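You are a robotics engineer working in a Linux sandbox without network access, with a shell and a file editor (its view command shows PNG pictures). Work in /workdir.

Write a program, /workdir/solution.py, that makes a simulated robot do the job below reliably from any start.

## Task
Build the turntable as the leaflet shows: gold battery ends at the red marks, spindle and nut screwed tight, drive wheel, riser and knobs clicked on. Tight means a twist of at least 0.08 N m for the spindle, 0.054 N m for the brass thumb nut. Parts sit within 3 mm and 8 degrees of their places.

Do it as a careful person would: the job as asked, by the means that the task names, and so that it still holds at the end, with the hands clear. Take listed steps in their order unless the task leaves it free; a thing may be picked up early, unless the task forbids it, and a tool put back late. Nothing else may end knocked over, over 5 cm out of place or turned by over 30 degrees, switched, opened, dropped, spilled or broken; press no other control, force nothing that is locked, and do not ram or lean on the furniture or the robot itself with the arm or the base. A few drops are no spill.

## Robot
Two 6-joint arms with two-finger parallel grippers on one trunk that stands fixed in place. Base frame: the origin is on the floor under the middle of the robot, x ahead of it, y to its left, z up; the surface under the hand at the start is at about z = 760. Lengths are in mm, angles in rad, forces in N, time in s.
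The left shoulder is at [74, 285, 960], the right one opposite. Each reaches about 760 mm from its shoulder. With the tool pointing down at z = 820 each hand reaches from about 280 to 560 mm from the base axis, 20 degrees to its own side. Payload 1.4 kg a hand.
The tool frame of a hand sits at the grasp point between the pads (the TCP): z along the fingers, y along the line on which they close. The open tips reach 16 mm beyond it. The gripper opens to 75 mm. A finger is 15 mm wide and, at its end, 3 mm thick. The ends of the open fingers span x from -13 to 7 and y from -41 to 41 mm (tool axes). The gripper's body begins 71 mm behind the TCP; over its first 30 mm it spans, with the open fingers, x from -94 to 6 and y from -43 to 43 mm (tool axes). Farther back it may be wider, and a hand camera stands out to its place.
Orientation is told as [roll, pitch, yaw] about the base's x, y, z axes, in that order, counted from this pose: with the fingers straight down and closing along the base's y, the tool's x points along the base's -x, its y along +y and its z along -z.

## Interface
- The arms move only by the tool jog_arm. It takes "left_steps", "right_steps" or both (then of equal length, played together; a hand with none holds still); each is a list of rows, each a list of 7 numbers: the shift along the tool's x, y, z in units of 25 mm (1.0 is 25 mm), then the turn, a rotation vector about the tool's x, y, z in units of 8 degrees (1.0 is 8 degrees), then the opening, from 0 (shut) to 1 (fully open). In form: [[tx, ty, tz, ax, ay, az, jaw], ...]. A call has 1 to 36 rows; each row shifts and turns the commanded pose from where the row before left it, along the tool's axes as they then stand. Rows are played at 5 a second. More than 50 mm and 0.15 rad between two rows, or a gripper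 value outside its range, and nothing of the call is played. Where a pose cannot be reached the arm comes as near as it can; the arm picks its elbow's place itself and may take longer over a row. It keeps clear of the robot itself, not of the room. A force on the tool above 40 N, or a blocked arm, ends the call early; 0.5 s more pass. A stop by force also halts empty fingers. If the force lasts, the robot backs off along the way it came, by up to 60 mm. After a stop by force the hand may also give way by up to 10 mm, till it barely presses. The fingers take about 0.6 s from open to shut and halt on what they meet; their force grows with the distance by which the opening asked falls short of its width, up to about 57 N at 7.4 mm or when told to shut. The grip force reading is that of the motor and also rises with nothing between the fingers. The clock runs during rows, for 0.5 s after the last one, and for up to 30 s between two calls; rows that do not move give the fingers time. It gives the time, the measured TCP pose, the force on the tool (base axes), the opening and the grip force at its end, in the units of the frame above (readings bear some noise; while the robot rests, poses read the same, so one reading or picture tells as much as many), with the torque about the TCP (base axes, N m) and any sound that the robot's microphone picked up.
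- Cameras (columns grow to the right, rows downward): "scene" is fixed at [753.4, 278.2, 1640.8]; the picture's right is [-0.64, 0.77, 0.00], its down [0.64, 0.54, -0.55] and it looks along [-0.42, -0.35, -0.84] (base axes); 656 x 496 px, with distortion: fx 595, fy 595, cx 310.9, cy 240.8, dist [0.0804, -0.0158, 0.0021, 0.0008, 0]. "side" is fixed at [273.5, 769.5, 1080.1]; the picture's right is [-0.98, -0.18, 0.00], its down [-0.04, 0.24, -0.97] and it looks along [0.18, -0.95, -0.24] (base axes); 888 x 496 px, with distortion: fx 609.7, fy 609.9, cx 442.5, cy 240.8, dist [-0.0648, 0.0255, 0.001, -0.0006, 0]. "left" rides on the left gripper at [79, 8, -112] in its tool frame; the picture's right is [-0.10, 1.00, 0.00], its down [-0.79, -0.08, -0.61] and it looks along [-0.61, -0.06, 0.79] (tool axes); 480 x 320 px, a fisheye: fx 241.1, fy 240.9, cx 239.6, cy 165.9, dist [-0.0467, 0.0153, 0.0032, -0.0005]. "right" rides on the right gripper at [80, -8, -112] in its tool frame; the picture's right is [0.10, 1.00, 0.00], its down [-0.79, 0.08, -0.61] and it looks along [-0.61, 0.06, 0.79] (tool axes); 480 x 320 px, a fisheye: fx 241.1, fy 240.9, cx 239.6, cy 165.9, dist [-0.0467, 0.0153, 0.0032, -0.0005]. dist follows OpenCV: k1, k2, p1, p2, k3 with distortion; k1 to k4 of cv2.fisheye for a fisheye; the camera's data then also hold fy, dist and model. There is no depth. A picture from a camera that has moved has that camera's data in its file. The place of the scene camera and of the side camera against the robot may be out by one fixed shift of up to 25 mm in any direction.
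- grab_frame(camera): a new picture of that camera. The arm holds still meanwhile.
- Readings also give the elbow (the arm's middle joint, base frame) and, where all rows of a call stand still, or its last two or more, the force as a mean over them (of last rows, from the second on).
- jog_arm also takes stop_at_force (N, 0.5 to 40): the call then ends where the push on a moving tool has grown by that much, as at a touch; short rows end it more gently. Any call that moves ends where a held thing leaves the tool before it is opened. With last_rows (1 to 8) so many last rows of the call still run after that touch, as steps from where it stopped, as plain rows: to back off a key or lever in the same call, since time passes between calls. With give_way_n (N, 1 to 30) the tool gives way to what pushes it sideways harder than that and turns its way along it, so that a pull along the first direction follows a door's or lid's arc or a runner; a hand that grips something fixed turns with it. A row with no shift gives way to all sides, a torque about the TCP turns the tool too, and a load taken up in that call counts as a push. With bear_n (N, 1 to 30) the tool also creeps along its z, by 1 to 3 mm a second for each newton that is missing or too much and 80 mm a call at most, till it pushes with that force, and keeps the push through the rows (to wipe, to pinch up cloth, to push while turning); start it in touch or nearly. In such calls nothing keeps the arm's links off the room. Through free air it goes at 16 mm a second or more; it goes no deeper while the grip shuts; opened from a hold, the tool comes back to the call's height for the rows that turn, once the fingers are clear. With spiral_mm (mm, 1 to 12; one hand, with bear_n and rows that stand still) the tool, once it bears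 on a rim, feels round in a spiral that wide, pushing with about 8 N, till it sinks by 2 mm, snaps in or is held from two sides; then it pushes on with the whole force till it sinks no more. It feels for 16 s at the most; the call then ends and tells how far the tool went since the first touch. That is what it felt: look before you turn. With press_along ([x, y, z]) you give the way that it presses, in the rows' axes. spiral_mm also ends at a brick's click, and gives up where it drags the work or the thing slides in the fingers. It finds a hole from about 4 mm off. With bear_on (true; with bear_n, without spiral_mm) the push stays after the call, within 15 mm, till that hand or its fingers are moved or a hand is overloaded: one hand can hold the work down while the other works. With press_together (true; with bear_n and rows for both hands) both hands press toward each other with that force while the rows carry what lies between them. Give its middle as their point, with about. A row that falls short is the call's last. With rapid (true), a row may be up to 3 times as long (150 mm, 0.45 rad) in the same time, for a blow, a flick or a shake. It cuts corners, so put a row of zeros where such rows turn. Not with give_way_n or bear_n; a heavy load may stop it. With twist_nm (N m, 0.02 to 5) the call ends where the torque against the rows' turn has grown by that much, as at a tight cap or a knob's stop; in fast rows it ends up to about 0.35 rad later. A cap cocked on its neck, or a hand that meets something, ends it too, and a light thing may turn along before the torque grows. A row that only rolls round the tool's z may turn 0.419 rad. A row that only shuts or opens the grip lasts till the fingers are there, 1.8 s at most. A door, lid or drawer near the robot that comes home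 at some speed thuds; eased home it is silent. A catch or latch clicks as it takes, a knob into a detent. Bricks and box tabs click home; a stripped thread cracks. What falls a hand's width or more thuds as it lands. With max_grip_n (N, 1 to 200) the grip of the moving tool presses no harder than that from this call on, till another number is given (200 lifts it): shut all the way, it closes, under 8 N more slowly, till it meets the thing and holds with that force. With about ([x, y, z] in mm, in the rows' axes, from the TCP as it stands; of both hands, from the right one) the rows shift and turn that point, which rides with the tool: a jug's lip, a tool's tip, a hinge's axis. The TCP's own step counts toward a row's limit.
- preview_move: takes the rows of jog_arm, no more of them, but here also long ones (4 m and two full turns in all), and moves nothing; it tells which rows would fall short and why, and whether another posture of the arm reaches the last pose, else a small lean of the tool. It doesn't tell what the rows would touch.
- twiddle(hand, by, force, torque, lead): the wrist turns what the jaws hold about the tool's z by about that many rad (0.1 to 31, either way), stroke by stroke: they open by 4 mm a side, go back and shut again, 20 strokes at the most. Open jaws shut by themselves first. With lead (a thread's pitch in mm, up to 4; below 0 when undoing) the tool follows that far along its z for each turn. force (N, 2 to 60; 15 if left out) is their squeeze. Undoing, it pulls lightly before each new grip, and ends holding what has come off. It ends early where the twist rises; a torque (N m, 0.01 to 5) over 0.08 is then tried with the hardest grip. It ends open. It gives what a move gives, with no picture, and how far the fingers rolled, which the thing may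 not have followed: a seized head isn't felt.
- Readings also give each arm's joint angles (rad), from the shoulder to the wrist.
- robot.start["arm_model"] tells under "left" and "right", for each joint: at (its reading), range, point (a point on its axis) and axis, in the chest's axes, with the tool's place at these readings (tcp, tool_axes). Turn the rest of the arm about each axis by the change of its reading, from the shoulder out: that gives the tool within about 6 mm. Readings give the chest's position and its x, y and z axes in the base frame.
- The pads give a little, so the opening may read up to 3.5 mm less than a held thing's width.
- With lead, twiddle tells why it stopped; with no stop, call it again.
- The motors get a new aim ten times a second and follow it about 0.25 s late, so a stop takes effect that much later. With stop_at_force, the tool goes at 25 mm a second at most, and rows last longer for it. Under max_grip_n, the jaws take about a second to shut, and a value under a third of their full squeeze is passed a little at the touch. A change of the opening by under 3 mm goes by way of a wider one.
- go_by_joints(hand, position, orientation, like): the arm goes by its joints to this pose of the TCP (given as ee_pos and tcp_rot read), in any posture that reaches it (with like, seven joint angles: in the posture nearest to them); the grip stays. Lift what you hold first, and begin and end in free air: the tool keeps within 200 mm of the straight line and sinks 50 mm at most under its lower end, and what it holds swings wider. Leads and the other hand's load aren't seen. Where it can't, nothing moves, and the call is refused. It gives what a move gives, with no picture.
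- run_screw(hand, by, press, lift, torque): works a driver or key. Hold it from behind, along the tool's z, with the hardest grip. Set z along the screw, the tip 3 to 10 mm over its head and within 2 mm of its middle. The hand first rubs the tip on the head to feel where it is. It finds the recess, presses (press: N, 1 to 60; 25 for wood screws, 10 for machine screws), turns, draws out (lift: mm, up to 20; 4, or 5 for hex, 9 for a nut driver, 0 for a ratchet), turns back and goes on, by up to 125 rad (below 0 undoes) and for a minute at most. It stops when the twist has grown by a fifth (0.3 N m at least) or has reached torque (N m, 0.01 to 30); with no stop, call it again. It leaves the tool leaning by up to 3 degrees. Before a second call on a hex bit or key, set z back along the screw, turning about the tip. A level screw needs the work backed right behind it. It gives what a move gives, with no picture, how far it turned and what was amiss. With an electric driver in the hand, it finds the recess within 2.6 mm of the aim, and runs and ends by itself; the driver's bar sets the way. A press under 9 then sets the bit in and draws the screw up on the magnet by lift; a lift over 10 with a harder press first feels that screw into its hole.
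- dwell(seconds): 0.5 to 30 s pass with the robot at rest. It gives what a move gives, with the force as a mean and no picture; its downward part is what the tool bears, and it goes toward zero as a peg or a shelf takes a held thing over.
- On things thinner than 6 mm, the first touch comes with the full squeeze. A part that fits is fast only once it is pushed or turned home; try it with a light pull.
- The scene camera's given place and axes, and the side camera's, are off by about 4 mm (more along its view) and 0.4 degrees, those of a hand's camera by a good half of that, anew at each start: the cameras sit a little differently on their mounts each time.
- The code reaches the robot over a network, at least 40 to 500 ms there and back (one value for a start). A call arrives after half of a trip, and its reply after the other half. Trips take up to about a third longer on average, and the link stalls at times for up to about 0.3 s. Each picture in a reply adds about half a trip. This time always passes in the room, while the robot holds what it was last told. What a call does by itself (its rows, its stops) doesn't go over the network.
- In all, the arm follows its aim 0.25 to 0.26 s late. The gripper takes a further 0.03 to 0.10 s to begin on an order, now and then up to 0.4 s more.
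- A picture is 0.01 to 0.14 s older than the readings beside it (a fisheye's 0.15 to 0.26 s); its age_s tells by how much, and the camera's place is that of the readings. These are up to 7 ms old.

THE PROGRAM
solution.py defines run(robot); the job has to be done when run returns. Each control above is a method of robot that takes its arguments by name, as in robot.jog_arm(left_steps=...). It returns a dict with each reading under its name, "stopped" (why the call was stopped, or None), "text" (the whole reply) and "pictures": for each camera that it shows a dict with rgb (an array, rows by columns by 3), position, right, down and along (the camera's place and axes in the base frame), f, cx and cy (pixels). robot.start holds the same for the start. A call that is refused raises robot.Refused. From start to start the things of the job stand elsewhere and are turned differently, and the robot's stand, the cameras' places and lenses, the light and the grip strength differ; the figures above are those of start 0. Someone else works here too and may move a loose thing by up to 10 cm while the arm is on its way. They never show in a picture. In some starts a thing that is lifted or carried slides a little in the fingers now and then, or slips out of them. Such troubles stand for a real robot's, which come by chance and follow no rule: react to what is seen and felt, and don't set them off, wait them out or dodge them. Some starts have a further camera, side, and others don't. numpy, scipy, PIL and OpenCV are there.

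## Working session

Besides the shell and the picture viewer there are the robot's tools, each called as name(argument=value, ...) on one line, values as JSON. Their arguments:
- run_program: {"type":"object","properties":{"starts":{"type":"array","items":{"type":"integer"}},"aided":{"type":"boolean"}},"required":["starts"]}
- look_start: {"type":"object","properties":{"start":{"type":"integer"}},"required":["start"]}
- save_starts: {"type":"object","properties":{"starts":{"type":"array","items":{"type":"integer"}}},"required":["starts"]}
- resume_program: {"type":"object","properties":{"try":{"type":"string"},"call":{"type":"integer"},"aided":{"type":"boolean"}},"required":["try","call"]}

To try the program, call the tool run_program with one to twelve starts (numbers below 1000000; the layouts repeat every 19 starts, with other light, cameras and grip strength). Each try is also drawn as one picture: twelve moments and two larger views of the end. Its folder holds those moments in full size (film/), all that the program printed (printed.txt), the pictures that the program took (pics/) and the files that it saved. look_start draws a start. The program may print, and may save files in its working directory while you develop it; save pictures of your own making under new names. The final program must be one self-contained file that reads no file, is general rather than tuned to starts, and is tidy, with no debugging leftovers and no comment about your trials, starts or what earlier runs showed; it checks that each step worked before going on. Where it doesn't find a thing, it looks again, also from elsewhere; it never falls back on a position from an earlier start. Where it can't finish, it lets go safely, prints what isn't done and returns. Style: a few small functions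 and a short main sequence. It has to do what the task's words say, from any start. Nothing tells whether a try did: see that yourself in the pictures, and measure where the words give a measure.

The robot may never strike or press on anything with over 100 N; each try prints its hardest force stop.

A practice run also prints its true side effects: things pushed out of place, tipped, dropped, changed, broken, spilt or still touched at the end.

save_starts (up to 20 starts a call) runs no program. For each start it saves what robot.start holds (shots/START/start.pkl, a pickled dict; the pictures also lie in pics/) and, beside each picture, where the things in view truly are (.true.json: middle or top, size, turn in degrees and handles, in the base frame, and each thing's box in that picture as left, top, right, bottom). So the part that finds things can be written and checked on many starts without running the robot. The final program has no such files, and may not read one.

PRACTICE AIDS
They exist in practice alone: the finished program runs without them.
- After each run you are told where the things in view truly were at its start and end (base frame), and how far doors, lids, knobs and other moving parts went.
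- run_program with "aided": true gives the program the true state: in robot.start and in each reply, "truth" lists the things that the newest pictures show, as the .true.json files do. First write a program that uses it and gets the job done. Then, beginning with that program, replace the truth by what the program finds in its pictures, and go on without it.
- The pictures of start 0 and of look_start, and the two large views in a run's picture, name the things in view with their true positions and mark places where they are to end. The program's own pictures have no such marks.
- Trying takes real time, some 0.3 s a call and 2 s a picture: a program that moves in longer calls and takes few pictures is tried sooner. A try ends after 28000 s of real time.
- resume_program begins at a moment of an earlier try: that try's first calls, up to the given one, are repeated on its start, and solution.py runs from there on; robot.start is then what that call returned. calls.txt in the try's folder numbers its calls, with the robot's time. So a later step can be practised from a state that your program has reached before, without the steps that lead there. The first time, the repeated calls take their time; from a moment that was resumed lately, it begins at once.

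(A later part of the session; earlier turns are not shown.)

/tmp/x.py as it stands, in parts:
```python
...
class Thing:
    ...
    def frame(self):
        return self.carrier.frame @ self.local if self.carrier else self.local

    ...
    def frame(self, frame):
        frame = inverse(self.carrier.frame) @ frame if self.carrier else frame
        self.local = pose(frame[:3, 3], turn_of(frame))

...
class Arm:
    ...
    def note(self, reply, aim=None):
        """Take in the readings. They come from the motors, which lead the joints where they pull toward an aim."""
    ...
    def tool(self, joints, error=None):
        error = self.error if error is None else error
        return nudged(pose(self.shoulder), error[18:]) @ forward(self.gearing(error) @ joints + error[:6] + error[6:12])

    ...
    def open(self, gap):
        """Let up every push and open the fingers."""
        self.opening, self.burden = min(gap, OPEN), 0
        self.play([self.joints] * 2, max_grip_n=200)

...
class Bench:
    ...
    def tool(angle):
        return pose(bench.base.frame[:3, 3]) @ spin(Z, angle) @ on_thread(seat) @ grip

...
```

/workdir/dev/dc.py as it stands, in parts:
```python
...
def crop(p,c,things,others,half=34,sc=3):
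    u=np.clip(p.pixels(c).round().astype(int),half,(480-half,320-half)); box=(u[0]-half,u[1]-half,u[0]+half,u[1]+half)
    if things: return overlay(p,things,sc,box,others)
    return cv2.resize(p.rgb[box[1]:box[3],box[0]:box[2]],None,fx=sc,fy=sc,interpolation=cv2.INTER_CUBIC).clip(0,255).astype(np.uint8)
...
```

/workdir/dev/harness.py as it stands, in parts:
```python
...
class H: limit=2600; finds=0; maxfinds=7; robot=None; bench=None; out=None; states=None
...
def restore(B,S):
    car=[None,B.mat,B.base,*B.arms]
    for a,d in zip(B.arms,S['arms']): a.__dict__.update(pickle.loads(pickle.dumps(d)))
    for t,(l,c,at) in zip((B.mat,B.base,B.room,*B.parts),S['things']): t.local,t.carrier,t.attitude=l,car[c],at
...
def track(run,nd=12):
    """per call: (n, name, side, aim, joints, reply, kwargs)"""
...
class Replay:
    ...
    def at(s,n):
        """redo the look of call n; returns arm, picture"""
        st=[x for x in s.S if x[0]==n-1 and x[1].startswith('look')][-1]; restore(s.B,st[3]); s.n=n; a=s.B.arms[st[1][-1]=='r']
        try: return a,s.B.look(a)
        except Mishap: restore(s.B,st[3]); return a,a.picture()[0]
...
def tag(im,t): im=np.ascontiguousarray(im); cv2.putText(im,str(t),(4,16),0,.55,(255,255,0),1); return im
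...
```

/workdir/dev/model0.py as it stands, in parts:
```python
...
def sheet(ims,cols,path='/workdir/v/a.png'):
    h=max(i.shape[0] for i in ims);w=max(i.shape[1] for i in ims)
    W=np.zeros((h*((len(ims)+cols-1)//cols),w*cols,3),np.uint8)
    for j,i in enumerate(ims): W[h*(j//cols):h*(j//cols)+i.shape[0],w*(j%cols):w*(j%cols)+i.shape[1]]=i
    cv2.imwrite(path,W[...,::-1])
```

```bash
cd /workdir/dev && cat > t97.py <<'E'
"""part position (site axes) after each call: run a b part"""
from dc import *
run,a,b,i=sys.argv[1],*map(int,sys.argv[2:5]); R=Replay(run); H.out=open(os.devnull,'w'); T=track(run); B=R.B; p=B.parts[i]
for n in range(a,b+1):
    _,name,s,aim,q,r,k=T[n]
    if name=='grab_frame': continue
    restore(B,[x for x in R.S if x[0]<n][-1][3]); arm=B.arms[s=='right']; arm.note(r,aim); site=B.base.frame@p.site; ax=site[:3,2]; A=np.array([ax,np.cross(Z,ax),Z])
    if p.carrier is arm and name=='jog_arm': print(n,len(k[s+'_steps']),'at',(A@(p.frame-site)[:3,3]).round(1),'aim',(A@(arm.tool(aim)@p.local-site)[:3,3]).round(1),'F',np.round(r[s+'_wrist_force'],0))
E
python t97.py 029_start151 52 137 0 | cut -c1-100; python - <<'E'
from dc import *
R=Replay('029_start151'); H.out=open(os.devnull,'w'); ims=[]
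for x in [x for x in R.S if x[1].startswith('look') and 50<x[0]<215][1:16:2]:
    a,P=R.at(x[0]+1); p=R.B.parts[0]; ims.append(tag(crop(P,(R.B.base.frame@p.site)[:3,3]+8*Z,[p,R.B.base],[],45,3),x[0]+1))
sheet(ims,4)
E
```

```text
59 1 at [-0.8 -1.5 17.8] aim [-2.5  0.9  9.8] F [ 1. -0.  0.]
61 5 at [ 1.7  1.4 12.6] aim [-0.8  3.9  0.8] F [0. 0. 3.]
62 1 at [ 0.8  3.7 13.3] aim [ 2.8 -1.4 26.3] F [ 3. -2. -1.]
63 1 at [ 0.4  0.6 14.5] aim [-2.7 -8.9 27. ] F [ 0. -0. -0.]
67 5 at [-1.9 -1.2 11.4] aim [-1.9  2.6  0.8] F [-1. -0.  3.]
68 4 at [-0.5 -0.9 11.1] aim [ -3.    2.2 -10.2] F [-2. -0. 10.]
69 1 at [-2.1  2.3 14.3] aim [ 0.6 -3.7 26.3] F [ 2. -1. -1.]
70 1 at [ 1.3 -2.3 18.3] aim [ 4.9 -4.8 26.3] F [-1.  0. -0.]
79 5 at [ 1.3 -1.  12.1] aim [-0.4  2.2  0.8] F [-1. -0.  3.]
80 1 at [-1.3  1.  12.6] aim [ 2.4 -3.8 26.3] F [ 2. -1. -1.]
81 1 at [ 0.5  0.3 14.6] aim [ 3.  -0.7 22.4] F [ 0.  0. -0.]
92 5 at [-3.3  0.8 11.8] aim [-2.9  4.3  0.8] F [-3.  1.  2.]
93 4 at [-2.1 -0.8 11.1] aim [ -4.5   4.2 -10.1] F [-2.  0.  7.]
94 1 at [-3.4  3.5 13.1] aim [-0.9 -3.6 26.3] F [-1.  1. -1.]
95 1 at [-0.8 -3.4 19.9] aim [-0.8 -6.2 21.8] F [ 0. -0. -1.]
111 5 at [-0.4  0.  12.3] aim [-1.2  3.8  0.8] F [-0. -0.  4.]
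112 1 at [ 0.7  4.4 12.4] aim [ 0.6 -2.8 26.3] F [-0. -1. -0.]
113 1 at [-0.5 -1.4 14.5] aim [-4.2 -3.6 22.1] F [ 2. -2. -1.]
125 5 at [ 0.8  2.1 12.3] aim [-0.9  4.9  0.8] F [-0.  0.  4.]
126 1 at [ 0.5  7.7 12.4] aim [ 1.9 -0.8 26.3] F [-1.  0. -1.]
127 2 at [-2.   0.4 15.8] aim [ 2.3 -6.6 27. ] F [-2.  2. -1.]
137 5 at [ 1.2 -0.2 11.4] aim [-1.1  3.7  0.8] F [-2.  1.  2.]
```

View /workdir/v/a.png

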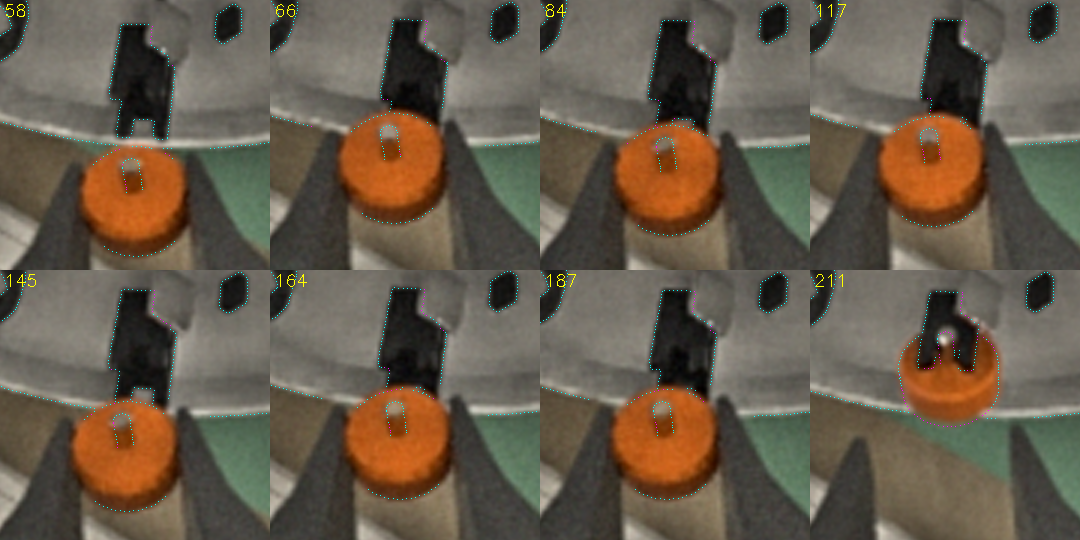

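```bash
cd /workdir; ls; ls src dev | head -150; wc -l src/*
```

```text
dev
pics
runs
shots
solution.py
src
start0
tile.py
v
dev:
P.pkl
__pycache__
ba.py
build.py
cam.py
cv.py
dc.py
dl.py
dv.py
ed.py
harness.py
kin.py
kin0.py
lb.py
logwrap.py
mkbench.py
model0.py
n.sh
ov.py
p1.py
p2.py
p3.py
p4.py
p5.py
p6.py
pt.py
q.py
shares.py
simple.py
single_026.py
sol_base.py
sol_dev.py
sol_drop.py
sp.py
sv.py
t1.py
t10.py
t11.py
t12.py
t13.py
t14.py
t15.py
t16.py
t17.py
t18.py
t19.py
t2.py
t20.py
t21.py
t22.py
t23.py
t3.py
t30.py
t31.py
t32.py
t4.py
t40.py
t41.py
t42.py
t43.py
t44.py
t45.py
t46.py
t47.py
t48.py
t49.py
t5.py
t50.py
t51.py
t52.py
t53.py
t54.py
t55.py
t56.py
t57.py
t58.py
t6.py
t60.py
t61.py
t62.py
t63.py
t64.py
t65.py
t66.py
t67.py
t7.py
t70.py
t8.py
t80.py
t81.py
t82.py
t83.py
t84.py
t85.py
t86.py
t87.py
t88.py
t89.py
t9.py
t90.py
t91.py
t92.py
t93.py
t94.py
t95.py
t96.py
t97.py
views12.pkl

src:
__pycache__
a_geometry.py
b_vision.py
c_kit.py
d_arm.py
e_bench.py
f_plan.py
g_work.py
      0 src/__pycache__
    224 src/a_geometry.py
    215 src/b_vision.py
    158 src/c_kit.py
    250 src/d_arm.py
    310 src/e_bench.py
    170 src/f_plan.py
    369 src/g_work.py
   1696 total
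```

```bash
cd /workdir; cat src/g_work.py
```

```text
from f_plan import *


# ---------------------------------------------------------------- handling

GRIP, PUSHES = 25, {"loose": 4, "screw": 8, "snug": 8, "click": 15}
PITCH, THREAD_TURNS, TWIST, HELD_BACK = 1.25, 6, 0.12, np.radians(1.6)


def close_on(arm, width, force=GRIP):
    arm.shut(force)
    expect(abs(arm.gap - width + 1.3) < 2.7, "the fingers missed it")


def grasp(bench, arm, part, hold, just_found):
    """Take hold of the part, and see how it then sits between the fingers."""
    _, hold, arm.opening = roomiest_grip(bench, arm, part, hold)
    arm.heard = ""
    travel(bench, arm, over(bench, part.frame @ hold))
    expect(spot(bench, bench.look(arm), part, 12) or just_found, "it is not where it was seen")
    arm.glide(raised(over(bench, part.frame @ hold), -6), raised(part.frame @ hold, 1))
    arm.settle(part.frame @ hold, PAD, 1.0, 0.9)
    part.misses.append(part.frame)
    close_on(arm, part.width_in(hold))
    part.misses = []
    picture, across = bench.look(arm), arm.frame[:3, 1]
    part.frame = pose(across * (across @ (arm.frame - part.frame @ hold)[:3, 3])) @ part.frame
    spot(bench, picture, part, 2.5)
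    part.ride_on(arm)
    slip, axis = twist_between(inverse(hold), part.local), hold[2, :3]
    part.local = nudged(inverse(hold), np.r_[slip[:3] * (1, 0, 1), slip[4] * Y + axis * (axis @ slip[3:])])


def lift(bench, arm, part):
    arm.burden, part.turns = part.weight, 0
    arm.glide(over(bench, arm.frame))


def check_hold(bench, arm, part, frame):
    """See that the part is still in the fingers, and so that the hand has room to bring it to that pose; gives the picture."""
    picture, body = bench.look(arm), make_hand(round(arm.gap), True)
    expect(arm.gap > 3 and spot_in_hand(bench, picture, part), "it has slipped")
    expect(clearance(body, frame @ inverse(part.local), bench.obstacles(), 1) > 0, "it has turned in the fingers")
    return picture


def approach(arm, part, frame):
    """Bring the held part to 4 mm over a pose, from where the shoulder alone lowers it onto that."""
    tool, foot = frame @ inverse(part.local), part.local[:3, 3]
    joints = arm.solve(tool)
    joints[1] += 4 / arm.levers(foot)[2, 1]
    arm.glide(arm.tool(joints))
    arm.settle(arm.tool(joints), foot, 1.5, 2)


def dip(arm, part, mouth):
    """Lower the held part through the mouth of its site; gives where it gets to from there."""
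    tool, foot = mouth @ inverse(part.local), part.local[:3, 3]
    arm.settle(tool, foot, np.inf, 0.45)
    entered = arm.joints - np.eye(6)[1] * ((part.frame - mouth)[2, 3] + 1.5) / arm.levers(foot)[2, 1]
    onward = arm.line(tool, raised(tool, -3.5), 2) - arm.solve(tool)
    arm.follow(np.vstack([np.linspace(arm.joints, entered, 4)[1:], entered + onward]))
    return (part.frame - mouth)[:3, 3]


def rub(arm, part, mouth):
    """Push the held part down and round, harder with each circle, till it drops into the mouth or slides off."""
    rest, levers = arm.joints, arm.levers(part.local[:3, 3])
    circle = np.array([apply(spin(Z, angle), X) for angle in range(45, 361, 45)])
    for force in (0.7, 1.5, 2.2, 2.8):
        arm.play(rest + (force * circle + (arm.burden - 5) * Z) @ levers / STIFFNESS)
        reached = (part.frame - mouth)[:3, 3]
        note("  rub", reached)
        if reached[2] < -2.5 or np.hypot(*reached[:2]) > 4:
            return


def sink(bench, arm, part):
    """Lower the held part straight into its site as far as it goes freely; gives the height that is left."""
    left, aim = bench.misfit(part)[1], np.inf
    while 0 < aim and 1 < left < aim + 4:
        aim = max(left - 14, -2)
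        arm.glide(raised(arm.frame, aim - left), stride=4)
        left = bench.misfit(part)[1]
    return left


def goes_in(bench, arm, part, least):
    """Whether the held part is so far past the mouth of its site and, unless a thread holds it up, sinks on from there."""
    below = bench.entered(part) and bench.misfit(part)[1] < part.depth - least
    return below and (part.joint == "screw" or sink(bench, arm, part) < part.depth - 3.5 and bench.entered(part))


def insert(bench, arm, part, seat):
    """Take the held part into its site. Where it meets the rim, try where the way in is then most likely."""
    travel(bench, arm, raised(bench.base.frame @ seat @ inverse(part.local), part.depth + 16))
    check_hold(bench, arm, part, bench.base.frame @ seat)
    offsets, drift = shifts_within(4, 4, 0, 0.25)[:, :3, 3], 0
    chances = np.exp(-((offsets ** 2).sum(1) + (offsets @ arm.frame[:3, 1]) ** 2) / 5)
    for attempt in range(14):
        approach(arm, part, raised(bench.base.frame @ seat, part.depth))
        check_hold(bench, arm, part, bench.base.frame @ seat)
        aim = offsets[chances.argmax()] - drift
        mouth = pose(aim + part.depth * Z) @ bench.base.frame @ seat
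        reached = dip(arm, part, mouth)
        note("DIP", part, attempt, aim[:2], reached + aim)
        if goes_in(bench, arm, part, 2):
            return
        if part.site[2, 2] > 0.5:
            rub(arm, part, mouth)
            if goes_in(bench, arm, part, 1.3):
                return
        chances *= 1 - 0.7 * np.exp(-((offsets - aim - reached)[:, :2] ** 2).sum(1) / 2)
        drift = 0.6 * drift + 0.4 * reached.clip(-3, 3) * (1, 1, 0)
        arm.glide(raised(arm.frame, part.depth + 4 - bench.misfit(part)[1]))
    raise Mishap("it does not go in")


def push_home(bench, arm, part):
    """Push the held part till it clicks or is at its height."""
    left = np.inf
    for force in np.array([1, 1.5, 2]) * PUSHES[part.joint]:
        sink(bench, arm, part)
        arm.press(force)
        left = min(left, bench.misfit(part)[1])
        note("PRESSED", np.array(bench.misfit(part)))
        if "snap" in arm.heard or (part.joint != "click" and left < 1.5):
            return
    expect(left < (1 if part.joint == "click" else 2.5), "it does not go home")


def swing(bench, arm, part, tool):
    """The first and last turn about the part's axis, in degrees and clockwise, that the tool can go through."""
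    obstacles, angles = bench.obstacles(part), [0, -10]
    for step in (10, -10) * 19:
        angle = max(angles) + step if step > 0 else min(angles) + step
        if len(angles) < 21 and effort(arm, tool(angle)) < EASY + effort(arm, tool(0)):
            angles += [angle] * int(crowding(tool(angle), part.width + MARGIN, obstacles) < 2)
    return max(angles), min(angles)


def arc(arm, tool, start, end):
    """Joint angles that take the tool from one turn to the other."""
    return arm.solve(np.array([tool(angle) for angle in np.linspace(start, end, 2 + int(abs(end - start) / 7.3))[1:]]))


def stroke(arm, tool, start, end):
    """Turn the part in one go; tells whether a rising twist has stopped that."""
    try:
        arm.follow(arc(arm, tool, start, end), 4, twist_nm=TWIST)
    except Mishap:
        return True
    return False


def tighten(arm, tool, start, end):
    """Turn the part by small steps; tells whether it has come to hold the wrist back with about 0.2 N m."""
    for angle in np.arange(start, max(start - 70, end), -2.5):
        arm.follow(arm.solve(np.array([tool(angle - 2), tool(angle - 2.5)])), 8)
        note("PROBE", angle, np.degrees(arm.aim - arm.joints), arm.gap, arm.reply[arm.side + "_finger_force"], arm.reply[arm.side + "_wrist_torque"][2])
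        if (arm.joints - arm.aim)[5] > HELD_BACK:
            return True
    return False


def screw(bench, arm, part, hold):
    """Turn the held part clockwise, stroke by stroke, to the end of its thread; then tighten it in a new and firmer grip."""
    arm.press(PUSHES["screw"])
    seat, grip = pose(part.site[:3, 3], Z * turn_of(part.frame)[2]), inverse(part.local)
    angle, stopped, stops = 0, False, 0

    def tool(angle):
        return pose(bench.base.frame[:3, 3]) @ spin(Z, angle) @ on_thread(seat) @ grip

    def on_thread(frame):
        return raised(frame, PITCH * max(THREAD_TURNS - part.turns, 0))

    first, last = swing(bench, arm, part, tool)
    note("swing", first, last, bench.misfit(part)[1])
    while not (stopped and part.turns > THREAD_TURNS - 0.3 and tighten(arm, tool, angle, last)):
        expect("crack" not in arm.heard and stops < 5, "its thread does not run")
        stopped = not stopped and (stroke(arm, tool, angle, last) or part.turns > THREAD_TURNS + 0.3)
        reached = np.degrees(turn_of(arm.frame @ inverse(tool((angle + last) / 2)))[2]) + (angle + last) / 2
        part.turns += (angle - reached) / 360
        note("STROKE", part.turns, reached, (arm.frame - tool(reached))[:3, 3], np.degrees(arm.aim - arm.joints))
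        angle, grip, stops = first, hold, stops + stopped
        arm.open(part.width + MARGIN + 4)
        arm.follow(arc(arm, tool, reached, first))
        part.carrier, part.local = bench.base, on_thread(part.site)
        bench.look(arm)
        arm.settle(tool(first), PAD, 1.5, 1.5)
        close_on(arm, part.width, GRIP + 10 * stopped)


def looks_bare(picture, part, place):
    """Whether the picture shows nothing but the mat round a place, as far as the held part lets it."""
    points = place + shifts_within(10, 10, 0, 1)[:, :3, 3] * (part.size + 8) / 14
    shown = picture.shows(picture.pixels(points)) & np.isinf(picture.trace([part], points)[0])
    return (shown & (evidence(picture, points, GREEN, (SLATE, WHITE, BLACK)) > 0)).sum() < 70


def set_down(bench, arm, part, frame):
    """Lower the held part onto the mat, turned as in `frame`, at the nearest place that proves bare."""
    foot = np.r_[apply(frame, part.middle)[:2], apply(frame, part.points)[:, 2].min()]
    for place in itertools.islice(free_places(bench, part, foot), 30):
        rest = pose(place - foot) @ frame
        tool = rest @ inverse(part.local)
        if np.isfinite(arm.strain(tool) + crowding(raised(tool, 2), round(arm.gap) + MARGIN, bench.obstacles())):
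            travel(bench, arm, raised(tool, 30))
            if looks_bare(check_hold(bench, arm, part, rest), part, place):
                arm.glide(raised(rest @ inverse(part.local), -1.5), stride=4)
                return release(bench, arm, part, None, rest)
    raise Mishap("there is no room to set it down")


def release(bench, arm, part, carrier, local):
    arm.open(arm.gap + 1.5 + MARGIN / 2)
    part.carrier, part.local = carrier, local
    arm.glide(over(bench, arm.frame))


def seated(bench, picture, part):
    """Whether the picture shows the part in its site, and not higher up."""
    site, play = bench.base.frame @ part.site, 0.3 if part.site[2, 2] > 0.5 else 1
    home, high = (confirm(bench, part, raised(site, height), [picture], doubt((play, play, 2.5), 1), 12) for height in (0, 5))
    match, frame = high if high[0] > home[0] + 0.05 else home
    note("  seated", part, match, (frame - site)[:3, 3])
    return match > 0.75 * LIKELY and (frame - site)[2, 3] < 2.2 + 2 * play


def carry(bench, part, just_found):
    """Take the part to its site and fasten it, or to a place from where that can be done."""
    arm, hold, target, seat = plan_leg(bench, part)
    entered = bench.entered(part)
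    make_way(bench, arm)
    try:
        grasp(bench, arm, part, hold, just_found)
        if not entered:
            lift(bench, arm, part)
            if target is bench.mat:
                return set_down(bench, arm, part, target.frame @ seat)
            insert(bench, arm, part, seat)
            if part.joint == "screw" and arm.frame[2, 2] > -0.7:
                return release(bench, arm, part, None, raised(bench.base.frame @ seat, 8))
        if part.joint == "screw":
            screw(bench, arm, part, hold)
        else:
            push_home(bench, arm, part)
        release(bench, arm, part, bench.base, part.site)
        expect(seated(bench, bench.look(arm), part), "it does not sit in its site")
    except Mishap:
        arm.failures.append(arm.joints)
        let_go(bench, arm, part)
        raise


def let_go(bench, arm, part):
    """After a mishap, put down what the hand still carries and back off."""
    with contextlib.suppress(Mishap):
        if part.carrier is arm and arm.gap > 1 and not bench.entered(part):
            return set_down(bench, arm, part, part.frame)
    part.ride_on(None)
    if not arm.opening:
        arm.open(max(arm.gap, part.width) + MARGIN / 2)
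    arm.glide(over(bench, arm.frame))


# ---------------------------------------------------------------- the job

HALF_SURVEY = np.array([(-130, 80, 15), (10, 160, 15), (-130, 240, 15), (10, 320, 15), (-90, 400, 15)])
SURVEY = [(10, 0, 15), *HALF_SURVEY, *HALF_SURVEY * (1, -1, 1)]
AROUND = np.array([(70, 70, 0), (-70, 70, 0), (-70, -70, 0), (70, -70, 0)])


def find_kit(robot):
    """Find the mat roughly with all cameras, then exactly with each hand's."""
    arms = [Arm(robot, side) for side in ("left", "right")]
    pictures = [Picture(data) for data in robot.start["pictures"].values()]
    for turn in (0, 0.5, 0.9):
        for arm in arms:
            arm.jump(arm.home - turn * arm.sign * np.eye(6)[0])
        pictures += [Picture(robot.grab_frame(camera=name)["pictures"][name]) for name in robot.start["pictures"]]
        with contextlib.suppress(Mishap):
            bench = Bench(arms, guess_mat(pictures))
            if any([views(bench, [(-20, 40 * arm.sign, 15)], arms=[arm]) for arm in arms[::-1]]):
                return bench
    raise Mishap("the kit cannot be found")


def make_sure(bench, part, pictures, least):
    """Search the pictures for a part and then look at the find from nearby, adding those pictures; tells whether it is found."""
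    if not search(bench, part, pictures, 0.9 * LIKELY):
        return False
    closer = views(bench, [bench.place(part)] * 2, 75)
    pictures += closer
    found = search(bench, part, closer or pictures, least, loyalty=0.3)
    if found and part.even_ended and part.joint == "click":
        along = 100 * (inverse(bench.mat.frame) @ part.frame)[:3, 2] * (1, 1, 0)
        find_hole(bench, part, closer + views(bench, bench.place(part) + [along, -along], 75))
    return found


def take_stock(bench):
    """Find the loose parts: first those that are plain to see and upright, the large ones before the small ones."""
    pictures = views(bench, SURVEY)
    loose = sorted((part for part in bench.parts if part.local is None), key=lambda part: -part.width)
    for part in [part for part in loose if not search(bench, part, pictures, PLAIN) or part.frame[2, 2] < 0.999]:
        make_sure(bench, part, pictures, LIKELY)


def find(bench, part):
    """Look for a part where it was last known, round there and then everywhere, content with less as the search widens."""
    rounds, pictures = [SURVEY, SURVEY], []
    if part.local is not None:
        last = bench.place(part) * (1, 1, 0) + 20 * Z
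        rounds = [last + [25 * X, -35 * X], last + AROUND, *rounds]
    for places, least in zip(rounds, np.linspace(SURE, LIKELY, len(rounds))):
        pictures += views(bench, places)
        if make_sure(bench, part, pictures, least):
            return
    raise Mishap(f"the {part.name}: it cannot be found")


def fit(bench, part):
    """Get a part into its site, finding it anew after each mishap."""
    trouble = None if part.local is not None else "it was not seen"
    for arm in bench.arms:
        arm.failures = []
    for _ in range(12):
        if trouble:
            find(bench, part)
        try:
            trouble = carry(bench, part, just_found=bool(trouble))
        except Mishap as mishap:
            trouble = mishap
        if part.carrier is bench.base:
            return
    raise Mishap(f"the {part.name}: {trouble or 'it cannot be turned the right way'}")


def assemble(bench, parts):
    """Fit these parts in turn, look them over from two sides, and fit anew what is not seen in its site."""
    for _ in range(3):
        for part in parts:
            if part.carrier is not bench.base:
                fit(bench, part)
        pictures = views(bench, [apply(inverse(bench.mat.frame) @ bench.base.frame, (-30, 0, 50))] * 2, 90)
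        amiss = [part for part in parts if pictures and not any(seated(bench, picture, part) for picture in pictures)]
        if not amiss:
            return
        for part in amiss:
            part.ride_on(None)
    raise Mishap(f"the {amiss[0].name} does not stay in its site")


def run(robot):
    bench = None
    try:
        bench = find_kit(robot)
        take_stock(bench)
        assemble(bench, bench.parts[:11])
        assemble(bench, bench.parts[11:])
        print("The turntable is built.")
    except (Mishap, robot.Refused) as mishap:
        left = [part.name for part in bench.parts if part.carrier is not bench.base] if bench else ["everything"]
        print(f"Stopped at {mishap}. Not fitted: {', '.join(left)}.")
    if bench:
        with contextlib.suppress(Mishap, robot.Refused):
            make_way(bench)
```

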